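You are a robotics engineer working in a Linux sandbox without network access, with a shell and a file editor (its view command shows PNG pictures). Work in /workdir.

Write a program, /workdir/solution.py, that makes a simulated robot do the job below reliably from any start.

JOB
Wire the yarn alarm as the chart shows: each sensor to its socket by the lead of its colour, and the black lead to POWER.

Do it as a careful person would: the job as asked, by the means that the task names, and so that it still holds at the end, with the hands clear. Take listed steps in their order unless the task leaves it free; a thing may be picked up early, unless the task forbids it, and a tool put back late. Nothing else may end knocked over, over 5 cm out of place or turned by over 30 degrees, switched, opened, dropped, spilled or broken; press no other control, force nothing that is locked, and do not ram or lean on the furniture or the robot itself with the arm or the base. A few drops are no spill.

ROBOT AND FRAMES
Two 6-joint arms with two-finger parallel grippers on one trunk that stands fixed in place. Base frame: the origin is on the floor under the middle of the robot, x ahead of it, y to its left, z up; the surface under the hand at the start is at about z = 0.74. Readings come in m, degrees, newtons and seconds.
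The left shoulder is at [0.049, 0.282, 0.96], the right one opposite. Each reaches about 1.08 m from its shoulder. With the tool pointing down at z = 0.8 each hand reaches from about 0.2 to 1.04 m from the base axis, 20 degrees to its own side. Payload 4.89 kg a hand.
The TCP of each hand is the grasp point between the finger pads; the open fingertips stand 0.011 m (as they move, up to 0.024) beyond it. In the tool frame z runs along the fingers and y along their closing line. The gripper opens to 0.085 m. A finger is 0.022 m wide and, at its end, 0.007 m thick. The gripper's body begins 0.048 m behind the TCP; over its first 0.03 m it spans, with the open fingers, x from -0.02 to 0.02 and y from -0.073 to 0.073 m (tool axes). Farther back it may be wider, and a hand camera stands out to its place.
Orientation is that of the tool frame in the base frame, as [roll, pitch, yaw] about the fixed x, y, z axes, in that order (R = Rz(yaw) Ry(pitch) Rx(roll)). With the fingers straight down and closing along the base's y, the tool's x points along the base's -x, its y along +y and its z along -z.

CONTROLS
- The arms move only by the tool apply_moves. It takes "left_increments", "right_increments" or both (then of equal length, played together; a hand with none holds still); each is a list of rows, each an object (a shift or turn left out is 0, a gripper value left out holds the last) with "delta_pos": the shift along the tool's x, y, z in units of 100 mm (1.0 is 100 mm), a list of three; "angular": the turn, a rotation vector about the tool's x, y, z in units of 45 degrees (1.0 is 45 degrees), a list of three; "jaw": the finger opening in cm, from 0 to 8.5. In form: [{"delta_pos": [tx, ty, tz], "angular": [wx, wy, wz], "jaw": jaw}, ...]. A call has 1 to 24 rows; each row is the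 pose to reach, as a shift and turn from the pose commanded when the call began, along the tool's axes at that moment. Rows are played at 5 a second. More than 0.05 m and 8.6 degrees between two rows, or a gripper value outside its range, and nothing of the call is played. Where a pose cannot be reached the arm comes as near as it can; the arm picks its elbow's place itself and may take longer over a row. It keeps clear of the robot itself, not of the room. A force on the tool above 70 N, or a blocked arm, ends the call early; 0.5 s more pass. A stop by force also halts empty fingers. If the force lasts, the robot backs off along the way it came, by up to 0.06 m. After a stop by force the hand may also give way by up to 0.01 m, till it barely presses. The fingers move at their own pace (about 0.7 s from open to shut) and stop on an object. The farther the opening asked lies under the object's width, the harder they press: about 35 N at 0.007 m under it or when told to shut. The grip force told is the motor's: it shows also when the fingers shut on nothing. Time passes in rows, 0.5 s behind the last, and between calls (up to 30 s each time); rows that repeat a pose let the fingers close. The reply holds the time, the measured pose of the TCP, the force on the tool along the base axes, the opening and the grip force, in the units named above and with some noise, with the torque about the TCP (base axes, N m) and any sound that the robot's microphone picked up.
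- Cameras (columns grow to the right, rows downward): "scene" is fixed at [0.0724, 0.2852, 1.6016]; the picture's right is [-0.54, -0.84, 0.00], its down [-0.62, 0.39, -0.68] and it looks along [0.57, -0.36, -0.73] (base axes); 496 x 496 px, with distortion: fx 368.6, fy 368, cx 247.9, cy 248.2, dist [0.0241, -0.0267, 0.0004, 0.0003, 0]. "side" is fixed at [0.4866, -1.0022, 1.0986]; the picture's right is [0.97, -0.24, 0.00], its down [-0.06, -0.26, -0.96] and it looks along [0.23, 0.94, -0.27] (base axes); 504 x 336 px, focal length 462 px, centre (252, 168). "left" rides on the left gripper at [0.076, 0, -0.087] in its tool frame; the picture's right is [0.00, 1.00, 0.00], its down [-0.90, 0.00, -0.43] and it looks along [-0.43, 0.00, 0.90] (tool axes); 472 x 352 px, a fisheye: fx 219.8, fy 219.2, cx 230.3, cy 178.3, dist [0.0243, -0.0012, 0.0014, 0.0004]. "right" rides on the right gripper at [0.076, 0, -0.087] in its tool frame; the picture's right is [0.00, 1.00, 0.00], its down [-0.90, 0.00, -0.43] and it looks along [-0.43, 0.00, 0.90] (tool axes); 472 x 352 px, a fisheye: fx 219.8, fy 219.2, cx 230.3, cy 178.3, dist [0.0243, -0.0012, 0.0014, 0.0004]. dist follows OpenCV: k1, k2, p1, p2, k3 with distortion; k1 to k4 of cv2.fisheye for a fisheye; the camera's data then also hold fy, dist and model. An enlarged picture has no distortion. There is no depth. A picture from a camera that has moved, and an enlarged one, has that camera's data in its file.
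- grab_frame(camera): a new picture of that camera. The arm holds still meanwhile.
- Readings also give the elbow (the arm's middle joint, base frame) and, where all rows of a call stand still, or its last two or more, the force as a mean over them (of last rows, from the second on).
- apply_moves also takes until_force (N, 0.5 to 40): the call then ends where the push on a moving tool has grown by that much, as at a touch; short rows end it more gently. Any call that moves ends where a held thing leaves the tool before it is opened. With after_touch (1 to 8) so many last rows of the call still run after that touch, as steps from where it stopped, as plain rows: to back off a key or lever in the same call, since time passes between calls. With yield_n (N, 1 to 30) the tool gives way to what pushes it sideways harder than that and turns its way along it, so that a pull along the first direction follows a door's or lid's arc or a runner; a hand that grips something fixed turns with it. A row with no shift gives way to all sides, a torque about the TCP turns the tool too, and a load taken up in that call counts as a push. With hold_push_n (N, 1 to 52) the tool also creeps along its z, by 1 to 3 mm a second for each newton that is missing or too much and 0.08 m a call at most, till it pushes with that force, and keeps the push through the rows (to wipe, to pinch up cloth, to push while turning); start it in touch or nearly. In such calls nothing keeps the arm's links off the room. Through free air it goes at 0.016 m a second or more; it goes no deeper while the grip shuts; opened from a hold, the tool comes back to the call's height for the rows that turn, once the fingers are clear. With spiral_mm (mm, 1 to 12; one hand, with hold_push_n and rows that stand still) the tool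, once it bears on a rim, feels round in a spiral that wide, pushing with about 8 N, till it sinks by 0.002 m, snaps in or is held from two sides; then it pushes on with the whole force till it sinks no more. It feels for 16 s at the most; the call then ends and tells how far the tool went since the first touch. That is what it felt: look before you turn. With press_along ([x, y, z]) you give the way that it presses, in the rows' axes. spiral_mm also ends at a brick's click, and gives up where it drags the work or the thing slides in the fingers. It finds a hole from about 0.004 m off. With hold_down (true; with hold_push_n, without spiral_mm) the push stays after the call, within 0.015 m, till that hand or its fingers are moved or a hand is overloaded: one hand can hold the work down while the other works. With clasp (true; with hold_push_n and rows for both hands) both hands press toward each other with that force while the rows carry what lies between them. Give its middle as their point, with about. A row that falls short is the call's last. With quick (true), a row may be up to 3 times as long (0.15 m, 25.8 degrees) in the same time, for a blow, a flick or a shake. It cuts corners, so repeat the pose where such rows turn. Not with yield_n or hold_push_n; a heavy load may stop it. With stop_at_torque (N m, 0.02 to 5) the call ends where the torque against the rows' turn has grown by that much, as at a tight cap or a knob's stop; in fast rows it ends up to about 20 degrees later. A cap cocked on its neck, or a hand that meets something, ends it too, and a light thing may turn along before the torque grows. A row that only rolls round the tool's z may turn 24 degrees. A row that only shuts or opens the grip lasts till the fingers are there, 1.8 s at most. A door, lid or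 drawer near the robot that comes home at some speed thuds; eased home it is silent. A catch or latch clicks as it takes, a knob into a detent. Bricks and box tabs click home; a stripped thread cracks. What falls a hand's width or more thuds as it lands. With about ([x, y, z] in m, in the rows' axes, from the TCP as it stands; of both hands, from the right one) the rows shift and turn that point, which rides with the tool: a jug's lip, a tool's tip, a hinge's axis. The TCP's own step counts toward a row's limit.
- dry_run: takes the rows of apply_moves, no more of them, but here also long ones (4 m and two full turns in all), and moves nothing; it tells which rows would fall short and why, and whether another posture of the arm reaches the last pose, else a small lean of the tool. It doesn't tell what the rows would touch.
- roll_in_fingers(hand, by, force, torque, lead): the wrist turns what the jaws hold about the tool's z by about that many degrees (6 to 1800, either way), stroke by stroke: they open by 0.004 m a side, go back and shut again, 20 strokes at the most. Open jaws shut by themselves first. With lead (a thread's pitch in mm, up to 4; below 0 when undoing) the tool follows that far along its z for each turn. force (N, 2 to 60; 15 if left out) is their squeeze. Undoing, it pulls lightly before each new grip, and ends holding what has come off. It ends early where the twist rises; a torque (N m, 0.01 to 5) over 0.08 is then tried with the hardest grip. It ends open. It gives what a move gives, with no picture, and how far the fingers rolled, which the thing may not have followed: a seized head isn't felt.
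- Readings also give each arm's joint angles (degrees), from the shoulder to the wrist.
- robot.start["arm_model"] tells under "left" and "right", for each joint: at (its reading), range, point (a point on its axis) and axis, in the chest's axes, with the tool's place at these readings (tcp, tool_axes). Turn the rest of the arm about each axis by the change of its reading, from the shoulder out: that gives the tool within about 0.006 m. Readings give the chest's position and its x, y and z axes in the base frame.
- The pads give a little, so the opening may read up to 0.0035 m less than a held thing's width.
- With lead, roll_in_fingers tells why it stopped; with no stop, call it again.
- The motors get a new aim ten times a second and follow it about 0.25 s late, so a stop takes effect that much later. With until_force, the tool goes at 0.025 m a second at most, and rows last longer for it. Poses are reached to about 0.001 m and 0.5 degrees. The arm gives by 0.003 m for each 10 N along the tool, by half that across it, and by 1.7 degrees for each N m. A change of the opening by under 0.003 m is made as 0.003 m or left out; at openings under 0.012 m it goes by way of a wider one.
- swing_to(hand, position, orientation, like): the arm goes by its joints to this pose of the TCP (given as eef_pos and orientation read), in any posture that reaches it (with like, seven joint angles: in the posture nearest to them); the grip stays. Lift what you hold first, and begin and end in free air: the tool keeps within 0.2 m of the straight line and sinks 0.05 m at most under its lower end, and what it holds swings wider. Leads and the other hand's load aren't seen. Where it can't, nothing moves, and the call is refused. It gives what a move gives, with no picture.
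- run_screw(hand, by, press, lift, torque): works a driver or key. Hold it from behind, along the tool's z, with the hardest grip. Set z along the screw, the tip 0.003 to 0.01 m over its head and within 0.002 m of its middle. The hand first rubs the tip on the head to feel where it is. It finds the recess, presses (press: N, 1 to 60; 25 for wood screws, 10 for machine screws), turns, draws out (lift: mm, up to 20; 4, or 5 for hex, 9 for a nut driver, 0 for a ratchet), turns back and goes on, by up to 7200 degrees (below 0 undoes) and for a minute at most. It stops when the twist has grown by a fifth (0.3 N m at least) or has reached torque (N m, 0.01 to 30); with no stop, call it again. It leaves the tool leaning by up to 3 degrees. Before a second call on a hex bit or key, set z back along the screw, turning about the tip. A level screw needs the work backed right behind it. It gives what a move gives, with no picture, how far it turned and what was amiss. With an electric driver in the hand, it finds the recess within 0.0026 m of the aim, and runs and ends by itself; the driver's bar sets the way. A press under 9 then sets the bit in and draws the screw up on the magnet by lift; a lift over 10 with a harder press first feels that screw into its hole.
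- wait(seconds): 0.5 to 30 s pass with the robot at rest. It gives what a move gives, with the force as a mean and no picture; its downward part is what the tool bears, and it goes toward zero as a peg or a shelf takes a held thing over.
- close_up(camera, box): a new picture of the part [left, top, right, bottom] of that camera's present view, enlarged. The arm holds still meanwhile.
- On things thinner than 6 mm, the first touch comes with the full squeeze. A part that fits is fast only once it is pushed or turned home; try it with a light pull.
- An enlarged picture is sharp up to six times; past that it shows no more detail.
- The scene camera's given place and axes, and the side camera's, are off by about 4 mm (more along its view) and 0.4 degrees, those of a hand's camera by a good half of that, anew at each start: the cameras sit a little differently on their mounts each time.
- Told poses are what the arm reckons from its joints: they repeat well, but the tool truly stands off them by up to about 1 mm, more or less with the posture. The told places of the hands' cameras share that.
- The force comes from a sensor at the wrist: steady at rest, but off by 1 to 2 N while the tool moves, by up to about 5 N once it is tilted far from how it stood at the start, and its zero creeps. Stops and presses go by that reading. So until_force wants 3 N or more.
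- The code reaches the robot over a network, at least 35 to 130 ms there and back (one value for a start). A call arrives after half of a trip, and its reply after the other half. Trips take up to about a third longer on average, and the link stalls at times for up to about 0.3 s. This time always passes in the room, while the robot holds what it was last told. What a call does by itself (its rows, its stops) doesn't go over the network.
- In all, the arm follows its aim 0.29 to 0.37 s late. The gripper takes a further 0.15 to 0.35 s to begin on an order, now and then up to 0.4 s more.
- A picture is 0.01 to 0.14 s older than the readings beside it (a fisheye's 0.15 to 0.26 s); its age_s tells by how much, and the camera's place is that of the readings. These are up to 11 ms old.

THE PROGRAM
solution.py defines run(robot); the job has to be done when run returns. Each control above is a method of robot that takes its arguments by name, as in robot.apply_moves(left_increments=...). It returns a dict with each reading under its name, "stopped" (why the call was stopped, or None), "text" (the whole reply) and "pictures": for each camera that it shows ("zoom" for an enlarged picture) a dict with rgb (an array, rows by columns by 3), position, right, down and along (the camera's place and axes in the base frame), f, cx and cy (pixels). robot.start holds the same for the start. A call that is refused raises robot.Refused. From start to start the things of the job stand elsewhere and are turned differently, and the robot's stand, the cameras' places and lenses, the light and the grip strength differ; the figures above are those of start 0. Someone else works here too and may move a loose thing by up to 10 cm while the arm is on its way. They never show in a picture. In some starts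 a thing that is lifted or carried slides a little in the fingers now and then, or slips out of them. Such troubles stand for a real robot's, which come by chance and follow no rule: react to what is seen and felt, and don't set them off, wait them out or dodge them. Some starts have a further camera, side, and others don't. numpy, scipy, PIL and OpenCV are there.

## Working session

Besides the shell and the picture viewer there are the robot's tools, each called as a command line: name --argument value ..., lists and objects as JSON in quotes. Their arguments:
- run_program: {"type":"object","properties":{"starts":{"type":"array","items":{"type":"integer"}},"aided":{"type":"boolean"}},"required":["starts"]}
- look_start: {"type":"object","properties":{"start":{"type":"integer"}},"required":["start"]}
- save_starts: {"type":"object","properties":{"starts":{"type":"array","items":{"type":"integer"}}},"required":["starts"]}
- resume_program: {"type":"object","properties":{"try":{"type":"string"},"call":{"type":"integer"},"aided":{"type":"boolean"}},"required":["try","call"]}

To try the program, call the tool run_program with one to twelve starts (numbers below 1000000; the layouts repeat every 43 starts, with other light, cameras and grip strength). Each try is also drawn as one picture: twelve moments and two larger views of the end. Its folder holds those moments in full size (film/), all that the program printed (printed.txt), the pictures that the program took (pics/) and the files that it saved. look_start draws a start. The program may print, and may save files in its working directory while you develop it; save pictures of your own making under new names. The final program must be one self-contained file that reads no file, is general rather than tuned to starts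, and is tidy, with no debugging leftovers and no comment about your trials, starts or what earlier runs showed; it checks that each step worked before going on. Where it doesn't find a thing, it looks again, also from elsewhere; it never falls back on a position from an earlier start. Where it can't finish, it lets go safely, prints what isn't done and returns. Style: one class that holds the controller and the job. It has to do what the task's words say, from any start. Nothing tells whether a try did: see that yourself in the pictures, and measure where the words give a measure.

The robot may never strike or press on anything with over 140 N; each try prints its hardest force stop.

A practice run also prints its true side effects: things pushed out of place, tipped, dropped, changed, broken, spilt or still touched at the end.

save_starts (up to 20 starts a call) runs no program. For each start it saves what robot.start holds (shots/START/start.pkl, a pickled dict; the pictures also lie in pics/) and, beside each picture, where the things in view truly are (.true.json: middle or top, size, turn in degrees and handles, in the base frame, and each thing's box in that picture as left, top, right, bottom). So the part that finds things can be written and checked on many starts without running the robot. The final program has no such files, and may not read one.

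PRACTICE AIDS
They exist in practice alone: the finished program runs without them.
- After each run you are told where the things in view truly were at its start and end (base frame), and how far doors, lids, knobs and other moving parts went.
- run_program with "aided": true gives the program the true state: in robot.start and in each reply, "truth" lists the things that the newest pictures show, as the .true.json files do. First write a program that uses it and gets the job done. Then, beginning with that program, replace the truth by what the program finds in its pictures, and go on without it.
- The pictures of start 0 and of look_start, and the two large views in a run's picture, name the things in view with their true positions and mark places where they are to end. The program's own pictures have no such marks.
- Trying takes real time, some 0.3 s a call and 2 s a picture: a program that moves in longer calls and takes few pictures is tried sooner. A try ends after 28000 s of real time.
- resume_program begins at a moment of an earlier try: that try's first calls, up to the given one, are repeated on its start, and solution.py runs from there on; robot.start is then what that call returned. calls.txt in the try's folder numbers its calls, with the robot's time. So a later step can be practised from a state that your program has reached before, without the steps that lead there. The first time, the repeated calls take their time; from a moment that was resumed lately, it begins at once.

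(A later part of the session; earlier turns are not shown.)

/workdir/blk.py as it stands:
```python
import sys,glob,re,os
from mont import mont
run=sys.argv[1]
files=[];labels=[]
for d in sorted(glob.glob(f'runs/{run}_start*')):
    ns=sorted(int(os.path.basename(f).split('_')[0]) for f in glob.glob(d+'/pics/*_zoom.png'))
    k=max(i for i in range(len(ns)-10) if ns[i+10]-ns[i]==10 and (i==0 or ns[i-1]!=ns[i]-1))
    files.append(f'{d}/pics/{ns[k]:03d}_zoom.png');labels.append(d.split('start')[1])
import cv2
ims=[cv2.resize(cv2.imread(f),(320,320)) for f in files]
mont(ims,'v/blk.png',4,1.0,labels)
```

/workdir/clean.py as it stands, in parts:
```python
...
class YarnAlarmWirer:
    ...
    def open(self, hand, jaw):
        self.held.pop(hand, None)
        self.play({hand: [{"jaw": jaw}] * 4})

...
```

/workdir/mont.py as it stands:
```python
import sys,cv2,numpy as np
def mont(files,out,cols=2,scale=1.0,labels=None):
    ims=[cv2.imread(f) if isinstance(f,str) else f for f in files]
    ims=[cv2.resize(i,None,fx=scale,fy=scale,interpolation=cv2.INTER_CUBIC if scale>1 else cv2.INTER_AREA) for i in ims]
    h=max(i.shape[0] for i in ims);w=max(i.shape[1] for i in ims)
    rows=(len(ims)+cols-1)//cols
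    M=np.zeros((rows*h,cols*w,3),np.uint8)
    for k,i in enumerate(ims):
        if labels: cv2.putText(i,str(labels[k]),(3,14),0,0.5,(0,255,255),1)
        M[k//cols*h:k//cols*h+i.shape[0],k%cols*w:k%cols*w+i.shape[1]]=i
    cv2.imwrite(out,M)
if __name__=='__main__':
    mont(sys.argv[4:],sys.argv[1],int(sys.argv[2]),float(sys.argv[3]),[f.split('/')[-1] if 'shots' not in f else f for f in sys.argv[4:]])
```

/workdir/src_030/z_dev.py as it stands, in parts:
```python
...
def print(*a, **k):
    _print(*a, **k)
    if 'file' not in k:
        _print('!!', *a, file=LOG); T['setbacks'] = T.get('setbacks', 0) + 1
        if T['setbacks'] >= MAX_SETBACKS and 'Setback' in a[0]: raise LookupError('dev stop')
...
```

View /workdir/v/ch.png

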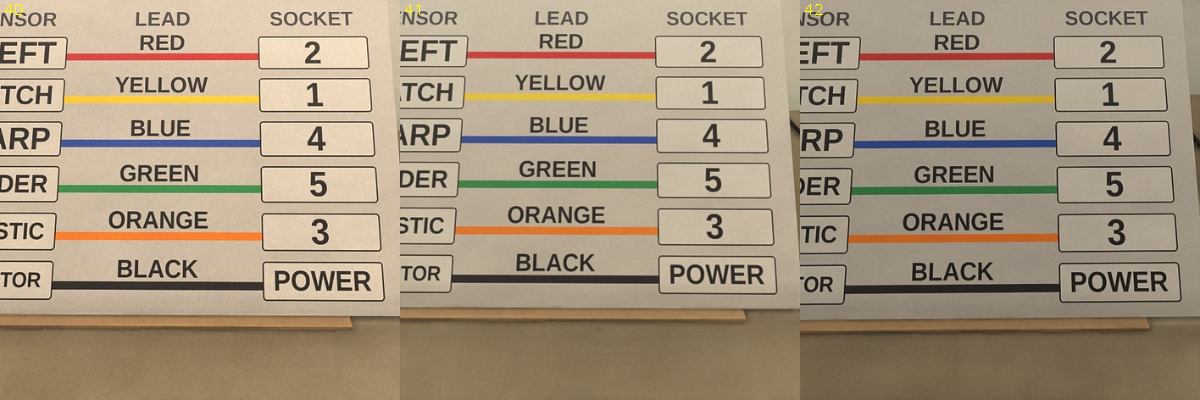

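run_program --starts '[4301,8602,12904,21505,43006,86007,129009,215010,430014,516015,645016,860018]' --aided false

```text
start 4301: the program ran to its end; ended at 913 s after 527 calls; force stops 0; side effects: none; picture: runs/031_start4301/film.png
truly, at the start (base frame, m): red lead middle [0.624, -0.405, 0.743]; red plug middle [0.638, -0.297, 0.746], turned 154.0 degrees; red plug middle [0.683, -0.313, 0.746], turned 2.0 degrees; yellow lead middle [0.866, 0.322, 0.743]; yellow plug middle [0.794, 0.24, 0.746], turned 135.0 degrees; yellow plug middle [0.836, 0.217, 0.746], turned 135.0 degrees; blue lead middle [0.684, 0.265, 0.743]; blue plug middle [0.618, 0.178, 0.746], turned 148.0 degrees; blue plug middle [0.662, 0.158, 0.746], turned -17.0 degrees; green lead middle [0.865, 0.214, 0.743]; green plug middle [0.787, 0.141, 0.746], turned -34.0 degrees; green plug middle [0.825, 0.112, 0.746], turned 137.0 degrees; orange lead middle [0.781, -0.446, 0.743]; orange plug middle [0.73, -0.349, 0.746], turned -171.0 degrees; orange plug middle [0.776, -0.337, 0.746], turned 174.0 degrees; power lead middle [0.834, -0.444, 0.744]
truly, at the end (base frame, m): red lead middle [0.746, 0.02, 0.801]; red plug middle [0.791, 0.036, 0.801], turned 7.0 degrees; red plug middle [0.679, -0.034, 0.791], turned 131.0 degrees; yellow lead middle [0.749, 0.033, 0.828]; yellow plug middle [0.679, 0.01, 0.791], turned 169.0 degrees; yellow plug middle [0.791, -0.032, 0.801], turned 92.0 degrees; blue lead middle [0.739, -0.063, 0.871]; blue plug middle [0.679, -0.122, 0.791], turned 171.0 degrees; blue plug middle [0.791, -0.1, 0.801], turned 40.0 degrees; green lead middle [0.746, -0.18, 0.803]; green plug middle [0.791, -0.168, 0.801], turned 168.0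 degrees; green plug middle [0.679, -0.166, 0.791], turned 58.0 degrees; orange lead middle [0.739, -0.15, 0.88]; orange plug middle [0.679, -0.078, 0.791], turned 132.0 degrees; orange plug middle [0.791, -0.236, 0.801], turned 11.0 degrees; power lead middle [0.774, -0.319, 0.779]
All leads are plugged in.

start 8602: the program ran to its end; ended at 1002 s after 589 calls; force stops 0; side effects: none; picture: runs/031_start8602/film.png
truly, at the start (base frame, m): red lead middle [0.62, -0.367, 0.744]; red plug middle [0.608, -0.258, 0.746], turned -5.0 degrees; red plug middle [0.657, -0.264, 0.746], turned -6.0 degrees; yellow lead middle [0.936, 0.245, 0.743]; yellow plug middle [0.86, 0.165, 0.746], turned 136.0 degrees; yellow plug middle [0.902, 0.141, 0.746], turned 142.0 degrees; blue lead middle [0.618, 0.321, 0.743]; blue plug middle [0.61, 0.212, 0.746], turned -180.0 degrees; blue plug middle [0.657, 0.219, 0.746], turned 16.0 degrees; green lead middle [0.743, 0.359, 0.743]; green plug middle [0.698, 0.259, 0.746], turned -7.0 degrees; green plug middle [0.745, 0.25, 0.746], turned 149.0 degrees; orange lead middle [0.665, -0.425, 0.743]; orange plug middle [0.71, -0.326, 0.746], turned 111.0 degrees; orange plug middle [0.749, -0.354, 0.746], turned 121.0 degrees; power lead middle [0.837, -0.415, 0.742]
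truly, at the end (base frame, m): red lead middle [0.749, 0.01, 0.832]; red plug middle [0.679, 0.016, 0.791], turned 109.0 degrees; red plug middle [0.791, 0.086, 0.801], turned 21.0 degrees; yellow lead middle [0.755, 0.085, 0.831]; yellow plug middle [0.679, 0.06, 0.791], turned -180.0 degrees; yellow plug middle [0.791, 0.018, 0.801], turned 77.0 degrees; blue lead middle [0.736, -0.002, 0.845]; blue plug middle [0.679, -0.072, 0.791], turned 169.0 degrees; blue plug middle [0.791, -0.05, 0.801], turned 42.0 degrees; green lead middle [0.749, -0.126, 0.802]; green plug middle [0.791, -0.118, 0.801], turned 167.0 degrees; green plug middle [0.679, -0.116, 0.791], turned 51.0 degrees; orange lead middle [0.767, -0.098, 0.826]; orange plug middle [0.791, -0.186, 0.801], turned 4.0 degrees; orange plug middle [0.679, -0.028, 0.791], turned 126.0 degrees; power lead middle [0.773, -0.269, 0.782]
All leads are plugged in.

start 12904: the program ran to its end; ended at 1021 s after 575 calls; force stops 0; side effects: none; picture: runs/031_start12904/film.png
truly, at the start (base frame, m): red lead middle [0.636, -0.378, 0.741]; red plug middle [0.669, -0.273, 0.746], turned -30.0 degrees; red plug middle [0.71, -0.298, 0.746], turned -30.0 degrees; yellow lead middle [0.868, 0.411, 0.743]; yellow plug middle [0.878, 0.302, 0.746], turned 174.0 degrees; yellow plug middle [0.923, 0.316, 0.746], turned -169.0 degrees; blue lead middle [0.698, 0.373, 0.743]; blue plug middle [0.679, 0.265, 0.746], turned 175.0 degrees; blue plug middle [0.727, 0.267, 0.746], turned 10.0 degrees; green lead middle [0.813, 0.351, 0.743]; green plug middle [0.784, 0.245, 0.746], turned 1.0 degrees; green plug middle [0.831, 0.243, 0.746], turned 145.0 degrees; orange lead middle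 [0.805, -0.372, 0.743]; orange plug middle [0.758, -0.274, 0.746], turned -173.0 degrees; orange plug middle [0.804, -0.263, 0.746], turned 173.0 degrees; power lead middle [0.892, -0.36, 0.742]
truly, at the end (base frame, m): red lead middle [0.8, 0.063, 0.829]; red plug middle [0.729, 0.066, 0.791], turned 111.0 degrees; red plug middle [0.841, 0.136, 0.801], turned 20.0 degrees; yellow lead middle [0.804, 0.13, 0.828]; yellow plug middle [0.729, 0.11, 0.791], turned 163.0 degrees; yellow plug middle [0.841, 0.068, 0.801], turned 93.0 degrees; blue lead middle [0.785, 0.047, 0.845]; blue plug middle [0.729, -0.022, 0.791], turned 169.0 degrees; blue plug middle [0.841, 0.0, 0.801], turned 44.0 degrees; green lead middle [0.782, -0.023, 0.836]; green plug middle [0.729, -0.066, 0.791], turned 58.0 degrees; green plug middle [0.841, -0.068, 0.801], turned 167.0 degrees; orange lead middle [0.825, -0.045, 0.842]; orange plug middle [0.841, -0.136, 0.801], turned 3.0 degrees; orange plug middle [0.73, 0.022, 0.791], turned 151.0 degrees; power lead middle [0.824, -0.22, 0.781]
All leads are plugged in.

start 21505: the program ran to its end; ended at 1074 s after 624 calls; force stops 0; side effects: none; picture: runs/031_start21505/film.png
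truly, at the start (base frame, m): red lead middle [0.723, -0.439, 0.743]; red plug middle [0.73, -0.33, 0.746], turned 158.0 degrees; red plug middle [0.776, -0.343, 0.746], turned 6.0 degrees; yellow lead middle [0.976, 0.308, 0.743]; yellow plug middle [0.912, 0.219, 0.746], turned 144.0 degrees; yellow plug middle [0.956, 0.2, 0.746], turned 150.0 degrees; blue lead middle [0.698, 0.319, 0.742]; blue plug middle [0.725, 0.213, 0.746], turned -153.0 degrees; blue plug middle [0.767, 0.235, 0.746], turned -153.0 degrees; green lead middle [0.844, 0.306, 0.743]; green plug middle [0.818, 0.199, 0.746], turned 3.0 degrees; green plug middle [0.866, 0.198, 0.746], turned 160.0 degrees; orange lead middle [0.877, -0.431, 0.743]; orange plug middle [0.837, -0.33, 0.746], turned -177.0 degrees; orange plug middle [0.884, -0.322, 0.746], turned 170.0 degrees; power lead middle [0.945, -0.402, 0.742]
truly, at the end (base frame, m): red lead middle [0.85, 0.012, 0.831]; red plug middle [0.779, 0.016, 0.791], turned 117.0 degrees; red plug middle [0.891, 0.086, 0.801], turned 14.0 degrees; yellow lead middle [0.848, 0.077, 0.82]; yellow plug middle [0.779, 0.06, 0.791], turned 163.0 degrees; yellow plug middle [0.891, 0.018, 0.801], turned 96.0 degrees; blue lead middle [0.835, -0.003, 0.845]; blue plug middle [0.779, -0.072, 0.791], turned 163.0 degrees; blue plug middle [0.891, -0.05, 0.801], turned 47.0 degrees; green lead middle [0.849, -0.126, 0.803]; green plug middle [0.891, -0.118, 0.801], turned 164.0 degrees; green plug middle [0.779, -0.116, 0.791], turned 54.0 degrees; orange lead middle [0.87, -0.096, 0.829]; orange plug middle [0.891, -0.186, 0.801], turned 4.0 degrees; orange plug middle [0.779, -0.028, 0.791], turned 138.0 degrees; power lead middle [0.874,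 -0.269, 0.78]
Setback: the yellow plug does not go home in its socket.
All leads are plugged in.

start 43006: the program ran to its end; ended at 913 s after 542 calls; force stops 0; side effects: none; picture: runs/031_start43006/film.png
truly, at the start (base frame, m): red lead middle [0.743, -0.354, 0.743]; red plug middle [0.738, -0.244, 0.746], turned 164.0 degrees; red plug middle [0.785, -0.253, 0.746], turned 12.0 degrees; yellow lead middle [0.923, 0.406, 0.743]; yellow plug middle [0.902, 0.298, 0.746], turned 169.0 degrees; yellow plug middle [0.95, 0.3, 0.746], turned 175.0 degrees; blue lead middle [0.726, 0.376, 0.743]; blue plug middle [0.709, 0.268, 0.746], turned 176.0 degrees; blue plug middle [0.757, 0.271, 0.746], turned 11.0 degrees; green lead middle [0.807, 0.371, 0.743]; green plug middle [0.795, 0.262, 0.746], turned 11.0 degrees; green plug middle [0.843, 0.267, 0.746], turned 167.0 degrees; orange lead middle [0.972, -0.304, 0.743]; orange plug middle [0.94, -0.2, 0.746], turned 177.0 degrees; orange plug middle [0.987, -0.196, 0.746], turned 60.0 degrees; power lead middle [0.942, -0.366, 0.744]
truly, at the end (base frame, m): red lead middle [0.846, 0.118, 0.8]; red plug middle [0.891, 0.136, 0.801], turned 10.0 degrees; red plug middle [0.779, 0.066, 0.791], turned 129.0 degrees; yellow lead middle [0.848, 0.132, 0.823]; yellow plug middle [0.779, 0.11, 0.791], turned 175.0 degrees; yellow plug middle [0.891, 0.068, 0.801], turned 94.0 degrees; blue lead middle [0.836, 0.046, 0.825]; blue plug middle [0.779, -0.022, 0.791], turned 176.0 degrees; blue plug middle [0.891, 0.0, 0.801], turned 35.0 degrees; green lead middle [0.851, -0.076, 0.805]; green plug middle [0.891, -0.068, 0.801], turned 173.0 degrees; green plug middle [0.779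, -0.066, 0.791], turned 48.0 degrees; orange lead middle [0.87, -0.046, 0.825]; orange plug middle [0.891, -0.136, 0.801], turned 11.0 degrees; orange plug middle [0.779, 0.022, 0.791], turned 138.0 degrees; power lead middle [0.871, -0.22, 0.781]
All leads are plugged in.

start 86007: the program ran to its end; ended at 911 s after 526 calls; force stops 0; side effects: none; picture: runs/031_start86007/film.png
truly, at the start (base frame, m): red lead middle [0.684, -0.4, 0.743]; red plug middle [0.621, -0.313, 0.746], turned -158.0 degrees; red plug middle [0.664, -0.291, 0.746], turned -159.0 degrees; yellow lead middle [0.86, 0.292, 0.743]; yellow plug middle [0.814, 0.192, 0.746], turned 155.0 degrees; yellow plug middle [0.861, 0.182, 0.746], turned 161.0 degrees; blue lead middle [0.67, 0.32, 0.743]; blue plug middle [0.627, 0.22, 0.746], turned 155.0 degrees; blue plug middle [0.674, 0.211, 0.746], turned 6.0 degrees; green lead middle [0.737, 0.351, 0.743]; green plug middle [0.711, 0.245, 0.746], turned 2.0 degrees; green plug middle [0.759, 0.244, 0.746], turned 168.0 degrees; orange lead middle [0.72, -0.43, 0.743]; orange plug middle [0.716, -0.32, 0.747], turned -39.0 degrees; orange plug middle [0.764, -0.33, 0.746], turned 159.0 degrees; power lead middle [0.877, -0.428, 0.742]
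truly, at the end (base frame, m): red lead middle [0.748, 0.069, 0.803]; red plug middle [0.791, 0.086, 0.801], turned 2.0 degrees; red plug middle [0.679, 0.016, 0.791], turned 142.0 degrees; yellow lead middle [0.749, 0.082, 0.827]; yellow plug middle [0.679, 0.06, 0.791], turned 163.0 degrees; yellow plug middle [0.791, 0.018, 0.801], turned 92.0 degrees; blue lead middle [0.736, -0.004, 0.835]; blue plug middle [0.679, -0.072, 0.791], turned 169.0 degrees; blue plug middle [0.791, -0.05, 0.801], turned 42.0 degrees; green lead middle [0.733, -0.075, 0.83]; green plug middle [0.679, -0.116, 0.791], turned 62.0 degrees; green plug middle [0.791, -0.118, 0.801], turned 169.0 degrees; orange lead middle [0.771, -0.095, 0.837]; orange plug middle [0.791, -0.186, 0.801], turned 10.0 degrees; orange plug middle [0.679, -0.028, 0.791], turned 138.0 degrees; power lead middle [0.772, -0.271, 0.784]
All leads are plugged in.

start 129009: the program ran to its end; ended at 905 s after 520 calls; force stops 0; side effects: none; picture: runs/031_start129009/film.png
truly, at the start (base frame, m): red lead middle [0.707, -0.339, 0.743]; red plug middle [0.683, -0.232, 0.746], turned 174.0 degrees; red plug middle [0.731, -0.232, 0.746], turned 22.0 degrees; yellow lead middle [0.873, 0.428, 0.744]; yellow plug middle [0.889, 0.327, 0.746], turned 22.0 degrees; yellow plug middle [0.934, 0.33, 0.746], turned 23.0 degrees; blue lead middle [0.667, 0.439, 0.743]; blue plug middle [0.661, 0.329, 0.746], turned -178.0 degrees; blue plug middle [0.708, 0.338, 0.746], turned 17.0 degrees; green lead middle [0.798, 0.454, 0.744]; green plug middle [0.763, 0.343, 0.746], turned 176.0 degrees; green plug middle [0.814, 0.353, 0.746], turned 169.0 degrees; orange lead middle [0.848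, -0.299, 0.743]; orange plug middle [0.779, -0.214, 0.746], turned -160.0 degrees; orange plug middle [0.822, -0.192, 0.746], turned -174.0 degrees; power lead middle [0.918, -0.327, 0.743]
truly, at the end (base frame, m): red lead middle [0.797, 0.169, 0.8]; red plug middle [0.841, 0.186, 0.801], turned 9.0 degrees; red plug middle [0.729, 0.116, 0.791], turned 129.0 degrees; yellow lead middle [0.801, 0.185, 0.829]; yellow plug middle [0.729, 0.16, 0.791], turned 179.0 degrees; yellow plug middle [0.841, 0.118, 0.801], turned 85.0 degrees; blue lead middle [0.789, 0.088, 0.869]; blue plug middle [0.729, 0.028, 0.791], turned 165.0 degrees; blue plug middle [0.841, 0.05, 0.801], turned 44.0 degrees; green lead middle [0.792, -0.036, 0.8]; green plug middle [0.841, -0.018, 0.801], turned 173.0 degrees; green plug middle [0.729, -0.016, 0.791], turned 49.0 degrees; orange lead middle [0.788, 0.0, 0.879]; orange plug middle [0.729, 0.072, 0.791], turned 131.0 degrees; orange plug middle [0.841, -0.086, 0.801], turned 8.0 degrees; power lead middle [0.822, -0.171, 0.782]
All leads are plugged in.

start 215010: the program ran to its end; ended at 972 s after 578 calls; force stops 0; side effects: none; picture: runs/031_start215010/film.png
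truly, at the start (base frame, m): red lead middle [0.655, -0.436, 0.743]; red plug middle [0.674, -0.327, 0.746], turned -24.0 degrees; red plug middle [0.732, -0.355, 0.746], turned -33.0 degrees; yellow lead middle [1.012, 0.272, 0.743]; yellow plug middle [0.936, 0.194, 0.746], turned 135.0 degrees; yellow plug middle [0.976, 0.169, 0.746], turned 141.0 degrees; blue lead middle [0.682, 0.317, 0.743]; blue plug middle [0.657, 0.211, 0.746], turned 172.0 degrees; blue plug middle [0.705, 0.21, 0.746], turned 7.0 degrees; green lead middle [0.827, 0.33, 0.743]; green plug middle [0.788, 0.228, 0.746], turned -4.0 degrees; green plug middle [0.835, 0.221, 0.746], turned 152.0 degrees; orange lead middle [0.73, -0.376, 0.743]; orange plug middle [0.743, -0.267, 0.746], turned 146.0 degrees; orange plug middle [0.788, -0.283, 0.746], turned 104.0 degrees; power lead middle [0.901, -0.403, 0.742]
truly, at the end (base frame, m): red lead middle [0.795, 0.068, 0.799]; red plug middle [0.841, 0.086, 0.801], turned 17.0 degrees; red plug middle [0.729, 0.016, 0.791], turned 123.0 degrees; yellow lead middle [0.801, 0.086, 0.833]; yellow plug middle [0.729, 0.06, 0.791], turned 180.0 degrees; yellow plug middle [0.841, 0.018, 0.801], turned 82.0 degrees; blue lead middle [0.803, -0.087, 0.892]; blue plug middle [0.841, -0.05, 0.801], turned 50.0 degrees; blue plug middle [0.729, -0.072, 0.791], turned -178.0 degrees; green lead middle [0.798, -0.13, 0.804]; green plug middle [0.841, -0.118, 0.801], turned 169.0 degrees; green plug middle [0.729, -0.116, 0.791], turned 50.0 degrees; orange lead middle [0.79, -0.1, 0.88]; orange plug middle [0.729, -0.028, 0.791], turned 122.0 degrees; orange plug middle [0.841, -0.186, 0.801], turned 19.0 degrees; power lead middle [0.823,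 -0.27, 0.782]
All leads are plugged in.

start 430014: the program ran to its end; ended at 1069 s after 588 calls; force stops 0; side effects: none; picture: runs/031_start430014/film.png
truly, at the start (base frame, m): red lead middle [0.651, -0.313, 0.743]; red plug middle [0.612, -0.208, 0.746], turned 168.0 degrees; red plug middle [0.66, -0.207, 0.746], turned 30.0 degrees; yellow lead middle [0.933, 0.391, 0.743]; yellow plug middle [0.862, 0.308, 0.746], turned 139.0 degrees; yellow plug middle [0.904, 0.285, 0.746], turned 145.0 degrees; blue lead middle [0.638, 0.454, 0.743]; blue plug middle [0.612, 0.348, 0.746], turned 171.0 degrees; blue plug middle [0.66, 0.347, 0.746], turned 7.0 degrees; green lead middle [0.769, 0.435, 0.743]; green plug middle [0.735, 0.331, 0.746], turned -1.0 degrees; green plug middle [0.782, 0.327, 0.746], turned 155.0 degrees; orange lead middle [0.74, -0.298, 0.743]; orange plug middle [0.735, -0.187, 0.746], turned 168.0 degrees; orange plug middle [0.782, -0.198, 0.746], turned 157.0 degrees; power lead middle [0.853, -0.323, 0.742]
truly, at the end (base frame, m): red lead middle [0.748, 0.169, 0.802]; red plug middle [0.791, 0.186, 0.801], turned 3.0 degrees; red plug middle [0.679, 0.116, 0.791], turned 135.0 degrees; yellow lead middle [0.752, 0.186, 0.833]; yellow plug middle [0.679, 0.16, 0.791], turned -180.0 degrees; yellow plug middle [0.791, 0.118, 0.801], turned 82.0 degrees; blue lead middle [0.736, 0.096, 0.826]; blue plug middle [0.679, 0.028, 0.791], turned 176.0 degrees; blue plug middle [0.791, 0.05, 0.801], turned 40.0 degrees; green lead middle [0.742, -0.03, 0.799]; green plug middle [0.791, -0.018, 0.801], turned 175.0 degrees; green plug middle [0.679, -0.016, 0.791], turned 49.0 degrees; orange lead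 middle [0.772, 0.005, 0.826]; orange plug middle [0.791, -0.086, 0.801], turned 7.0 degrees; orange plug middle [0.679, 0.072, 0.791], turned 145.0 degrees; power lead middle [0.772, -0.17, 0.783]
Setback: the orange plug does not go home in its sensor.
All leads are plugged in.

start 516015: the program ran to its end; ended at 934 s after 532 calls; force stops 0; side effects: none; picture: runs/031_start516015/film.png
truly, at the start (base frame, m): red lead middle [0.734, -0.393, 0.744]; red plug middle [0.67, -0.305, 0.746], turned 27.0 degrees; red plug middle [0.712, -0.285, 0.746], turned 25.0 degrees; yellow lead middle [0.91, 0.372, 0.743]; yellow plug middle [0.863, 0.274, 0.746], turned 154.0 degrees; yellow plug middle [0.91, 0.263, 0.746], turned 160.0 degrees; blue lead middle [0.705, 0.385, 0.744]; blue plug middle [0.678, 0.279, 0.746], turned 178.0 degrees; blue plug middle [0.726, 0.278, 0.746], turned 178.0 degrees; green lead middle [0.726, 0.319, 0.743]; green plug middle [0.723, 0.21, 0.746], turned 17.0 degrees; green plug middle [0.77, 0.219, 0.746], turned 166.0 degrees; orange lead middle [0.772, -0.399, 0.743]; orange plug middle [0.773, -0.27, 0.746], turned 37.0 degrees; orange plug middle [0.822, -0.327, 0.746], turned 179.0 degrees; power lead middle [0.912, -0.377, 0.742]
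truly, at the end (base frame, m): red lead middle [0.795, 0.118, 0.799]; red plug middle [0.841, 0.136, 0.801], turned 12.0 degrees; red plug middle [0.729, 0.066, 0.791], turned 128.0 degrees; yellow lead middle [0.8, 0.133, 0.828]; yellow plug middle [0.729, 0.11, 0.791], turned 169.0 degrees; yellow plug middle [0.841, 0.068, 0.801], turned 91.0 degrees; blue lead middle [0.788, 0.039, 0.868]; blue plug middle [0.729, -0.022, 0.791], turned 178.0 degrees; blue plug middle [0.841, 0.0, 0.801], turned 43.0 degrees; green lead middle [0.804, -0.103, 0.814]; green plug middle [0.841, -0.068, 0.801], turned 179.0 degrees; green plug middle [0.729, -0.066, 0.791], turned 36.0 degrees; orange lead middle [0.789, -0.05, 0.879]; orange plug middle [0.729, 0.022, 0.791], turned 133.0 degrees; orange plug middle [0.841, -0.136, 0.801], turned 7.0 degrees; power lead middle [0.822, -0.221, 0.783]
All leads are plugged in.

start 645016: the program ran to its end; ended at 951 s after 549 calls; force stops 0; side effects: none; picture: runs/031_start645016/film.png
truly, at the start (base frame, m): red lead middle [0.677, -0.311, 0.744]; red plug middle [0.681, -0.204, 0.746], turned -18.0 degrees; red plug middle [0.728, -0.212, 0.746], turned -18.0 degrees; yellow lead middle [0.878, 0.459, 0.743]; yellow plug middle [0.854, 0.352, 0.746], turned 167.0 degrees; yellow plug middle [0.902, 0.352, 0.746], turned 173.0 degrees; blue lead middle [0.756, 0.501, 0.743]; blue plug middle [0.682, 0.42, 0.746], turned 138.0 degrees; blue plug middle [0.724, 0.396, 0.746], turned -24.0 degrees; green lead middle [0.716, 0.411, 0.748]; green plug middle [0.696, 0.304, 0.746], turned 7.0 degrees; green plug middle [0.743, 0.308, 0.746], turned -176.0 degrees; orange lead middle [0.717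, -0.232, 0.743]; orange plug middle [0.704, -0.123, 0.746], turned 167.0 degrees; orange plug middle [0.753, -0.128, 0.746], turned 157.0 degrees; power lead middle [0.924, -0.275, 0.742]
truly, at the end (base frame, m): red lead middle [0.796, 0.218, 0.8]; red plug middle [0.841, 0.236, 0.801], turned 16.0 degrees; red plug middle [0.729, 0.166, 0.791], turned 131.0 degrees; yellow lead middle [0.801, 0.236, 0.833]; yellow plug middle [0.729, 0.21, 0.791], turned 177.0 degrees; yellow plug middle [0.841, 0.168, 0.801], turned 85.0 degrees; blue lead middle [0.786, 0.146, 0.833]; blue plug middle [0.729, 0.078, 0.791], turned 174.0 degrees; blue plug middle [0.841, 0.1, 0.801], turned 39.0 degrees; green lead middle [0.781, 0.071, 0.83]; green plug middle [0.729, 0.034, 0.791], turned 45.0 degrees; green plug middle [0.841, 0.032, 0.801], turned 166.0 degrees; orange lead middle [0.823, 0.054, 0.836]; orange plug middle [0.841, -0.036, 0.801], turned 3.0 degrees; orange plug middle [0.729, 0.122, 0.791], turned 143.0 degrees; power lead middle [0.823, -0.12, 0.783]
All leads are plugged in.

start 860018: the program ran to its end; ended at 990 s after 544 calls; force stops 0; side effects: none; picture: runs/031_start860018/film.png
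truly, at the start (base frame, m): red lead middle [0.622, -0.387, 0.745]; red plug middle [0.62, -0.279, 0.746], turned 3.0 degrees; red plug middle [0.679, -0.303, 0.746], turned 152.0 degrees; yellow lead middle [0.858, 0.312, 0.743]; yellow plug middle [0.827, 0.207, 0.746], turned 163.0 degrees; yellow plug middle [0.874, 0.204, 0.746], turned 169.0 degrees; blue lead middle [0.641, 0.3, 0.743]; blue plug middle [0.637, 0.191, 0.746], turned -177.0 degrees; blue plug middle [0.684, 0.2, 0.746], turned 18.0 degrees; green lead middle [0.71, 0.347, 0.743]; green plug middle [0.735, 0.24, 0.746], turned 30.0 degrees; green plug middle [0.778, 0.261, 0.746], turned -174.0 degrees; orange lead middle [0.743, -0.4, 0.743]; orange plug middle [0.732, -0.296, 0.746], turned 159.0 degrees; orange plug middle [0.778, -0.292, 0.746], turned 158.0 degrees; power lead middle [0.867, -0.42, 0.742]
truly, at the end (base frame, m): red lead middle [0.748, 0.069, 0.801]; red plug middle [0.679, 0.016, 0.791], turned -50.0 degrees; red plug middle [0.791, 0.086, 0.801], turned -171.0 degrees; yellow lead middle [0.749, 0.08, 0.821]; yellow plug middle [0.679, 0.06, 0.791], turned 171.0 degrees; yellow plug middle [0.791, 0.018, 0.801], turned 90.0 degrees; blue lead middle [0.739, -0.014, 0.873]; blue plug middle [0.679, -0.072, 0.791], turned 172.0 degrees; blue plug middle [0.791, -0.05, 0.801], turned 40.0 degrees; green lead middle [0.751, -0.126, 0.805]; green plug middle [0.791, -0.118, 0.801], turned 171.0 degrees; green plug middle [0.679, -0.116, 0.791], turned 50.0 degrees; orange lead middle [0.733, -0.104, 0.878]; orange plug middle [0.679, -0.028, 0.791], turned 133.0 degrees; orange plug middle [0.791, -0.186, 0.801], turned 7.0 degrees; power lead middle [0.772, -0.27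, 0.781]
All leads are plugged in.
```

```bash
cd /workdir; python3 blk.py 031; cmp solution.py runs/031_start4301/solution.py && cmp solution.py runs/030_start40/solution.py && echo same; grep -n "open(\|truth\|import " solution.py | grep -v "self.open(\|def open"
```

```text
same
7:from itertools import product
9:import cv2
10:import numpy as np
11:from scipy.linalg import block_diag
12:from scipy.optimize import least_squares, linear_sum_assignment, minimize
13:from scipy.spatial.transform import RotationTraceback (most recent call last):
  File "/workdir/blk.py", line 7, in <module>
    k=max(i for i in range(len(ns)-10) if ns[i+10]-ns[i]==10 and (i==0 or ns[i-1]!=ns[i]-1))
ValueError: max() iterable argument is empty
```

View /workdir/v/blk.png

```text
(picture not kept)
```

```bash
cd /workdir && for d in runs/031_*; do echo $d $(ls $d/pics/*.png | wc -l) : $(ls $d/pics/*zoom.png | xargs -n1 basename | sort -V | tail -14 | sed 's/_zoom.png//' | tr '\n' ' '); done; df -h . | tail -1; du -sh runs
```

```text
runs/031_start129009 133 : 528 529 544 551 552 553 554 555 556 557 558 559 560 561
runs/031_start12904 143 : 586 587 601 608 609 610 611 612 613 614 615 616 617 618
runs/031_start215010 138 : 587 588 602 609 610 611 612 613 614 615 616 617 618 619
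runs/031_start21505 153 : 634 636 651 658 659 660 661 662 663 664 665 666 667 668
runs/031_start430014 147 : 597 598 615 622 623 624 625 626 627 628 629 630 631 632
runs/031_start43006 136 : 549 551 566 574 575 576 577 578 579 580 581 582 583 584
runs/031_start4301 136 : 532 534 549 556 557 558 559 561 562 563 564 565 566 567
runs/031_start516015 130 : 540 541 555 563 564 565 566 567 568 569 570 571 572 573
runs/031_start645016 141 : 550 564 571 572 573 574 575 576 577 578 579 580 581 591
runs/031_start860018 137 : 548 550 569 576 577 578 579 580 581 582 583 584 585 586
runs/031_start86007 133 : 534 535 548 555 556 557 558 559 560 561 562 563 564 565
runs/031_start8602 154 : 597 599 615 622 623 624 625 626 627 628 629 630 631 632
/dev/vda        252G  7.6G   74G  10% /
6.1G	runs
```

```bash
cd /workdir && sed -i 's/ns\[i+10\]-ns\[i\]==10 and (i==0 or ns\[i-1\]!=ns\[i\]-1)/ns[i+10]-ns[i]<=11 and ns[i-1]<ns[i]-2/' blk.py && rm v/blk.png && python3 blk.py 031 && ls runs/031_start4301/pics/560*
```

```text
ls: cannot access 'runs/031_start4301/pics/560*': No such file or directory
```

View /workdir/v/blk.png

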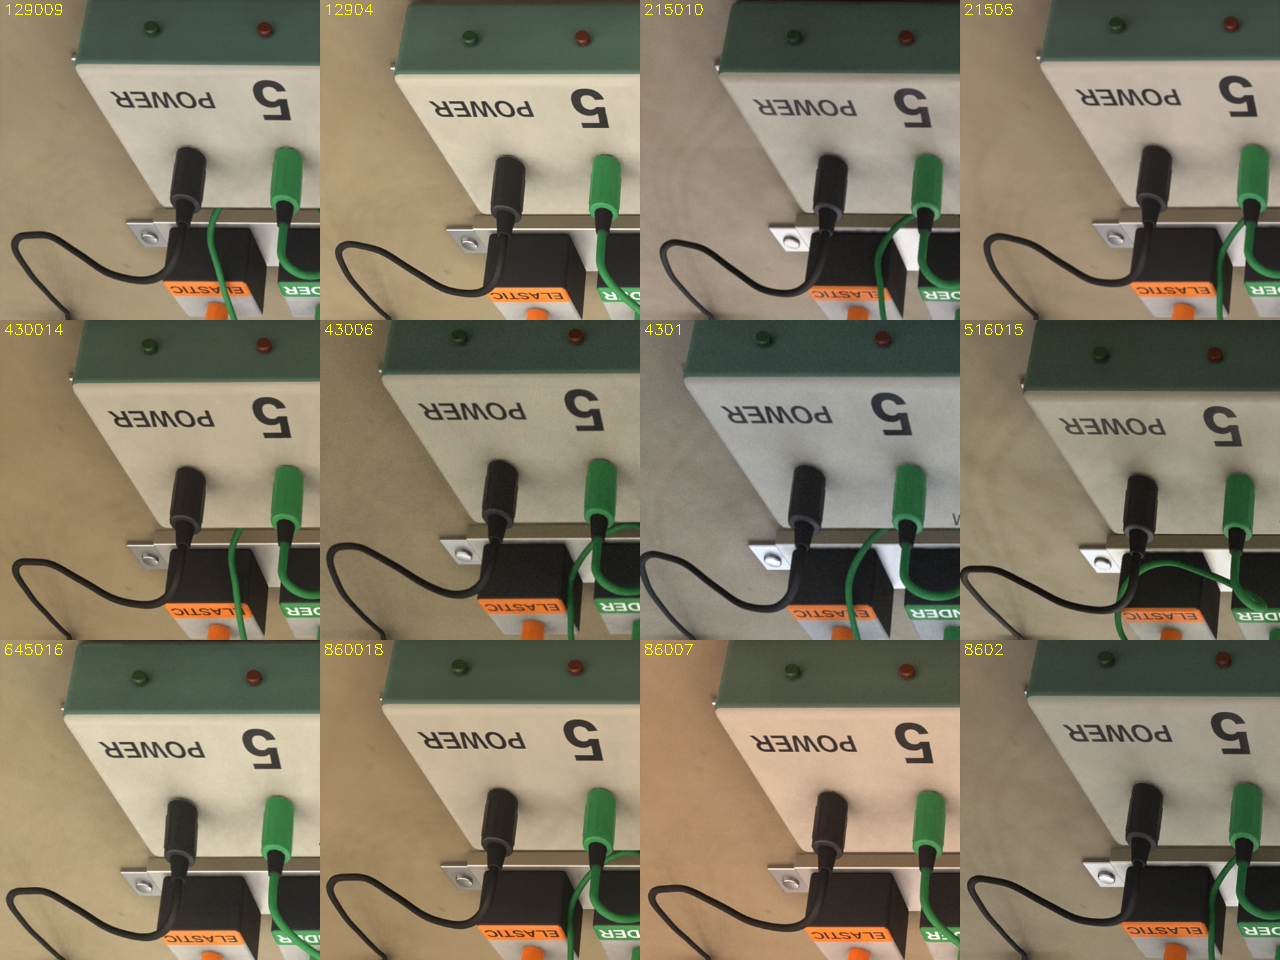

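```bash
cd /workdir && cat pn.py; python3 - <<'E'
import glob,os,json,cv2
from mont import mont
for d,lo,hi in (('runs/031_start21505',370,520),('runs/031_start430014',820,960)):
    calls=[l.split() for l in open(d+'/calls.txt') if l[0].isdigit()]
    cu=[c for c in calls if c[3]=='close_up']
    zs=sorted(glob.glob(d+'/pics/*_zoom.png'),key=lambda f:int(os.path.basename(f).split('_')[0]))
    print(len(cu),len(zs))
    sel=[(z,c[1]) for z,c in zip(zs,cu) if lo<float(c[1])<hi]
    mont([cv2.resize(cv2.imread(z),(240,240)) for z,_ in sel],'v/sb_'+d.split('start')[1]+'.png',6,1.0,[t for _,t in sel])
E
```

```text
import sys,glob,re
# picture file for the k-th picture call
def pics(run):
    calls=[l.split() for l in open(f'/workdir/runs/{run}/calls.txt')]
    fs=sorted([f for f in glob.glob(f'/workdir/runs/{run}/pics/*.png') if not f.split('/')[-1].startswith('000')],key=lambda f:int(f.split('/')[-1].split('_')[0]))
    pc=[int(c[0]) for c in calls if c[3] in('close_up','grab_frame')]
    return dict(zip(pc,fs)),len(pc),len(fs)
if __name__=='__main__':
    d,a,b=pics(sys.argv[1]); lo,hi=int(sys.argv[2]),int(sys.argv[3])
    print(a,b,file=sys.stderr); print(' '.join(v for k,v in d.items() if lo<=k<=hi))
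133 133
127 127
```

View /workdir/v/sb_21505.png

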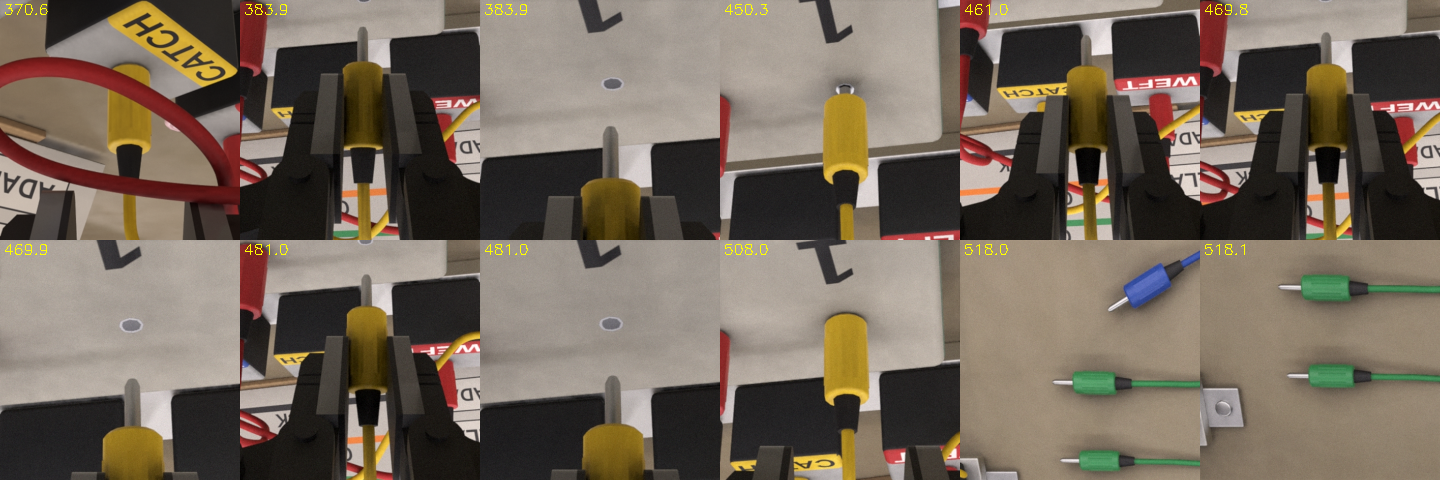

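View /workdir/v/sb_430014.png

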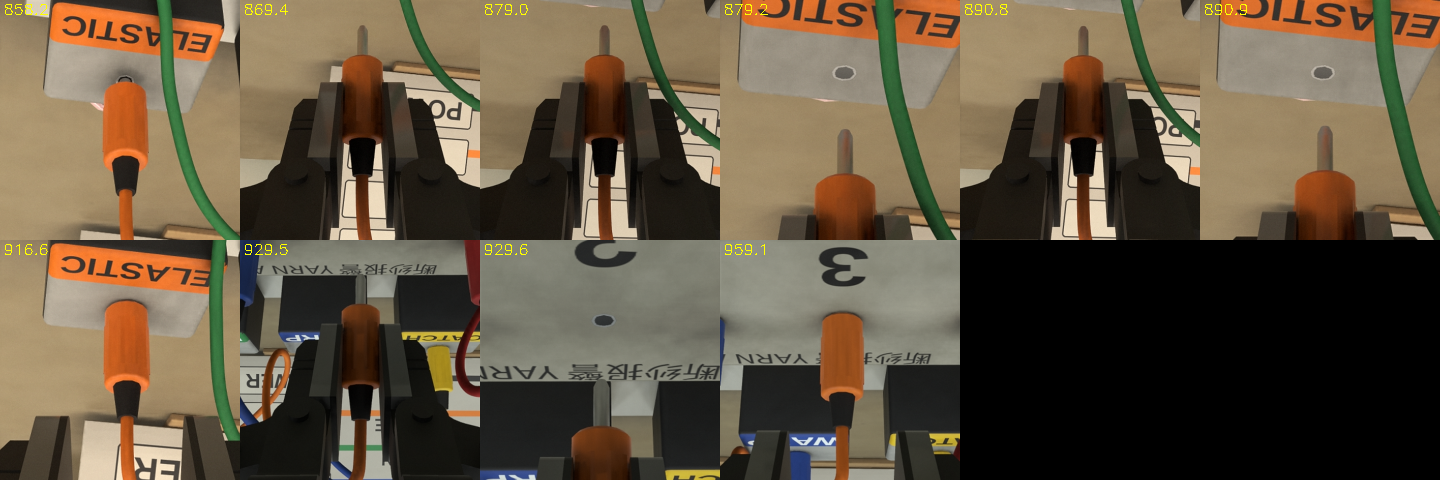

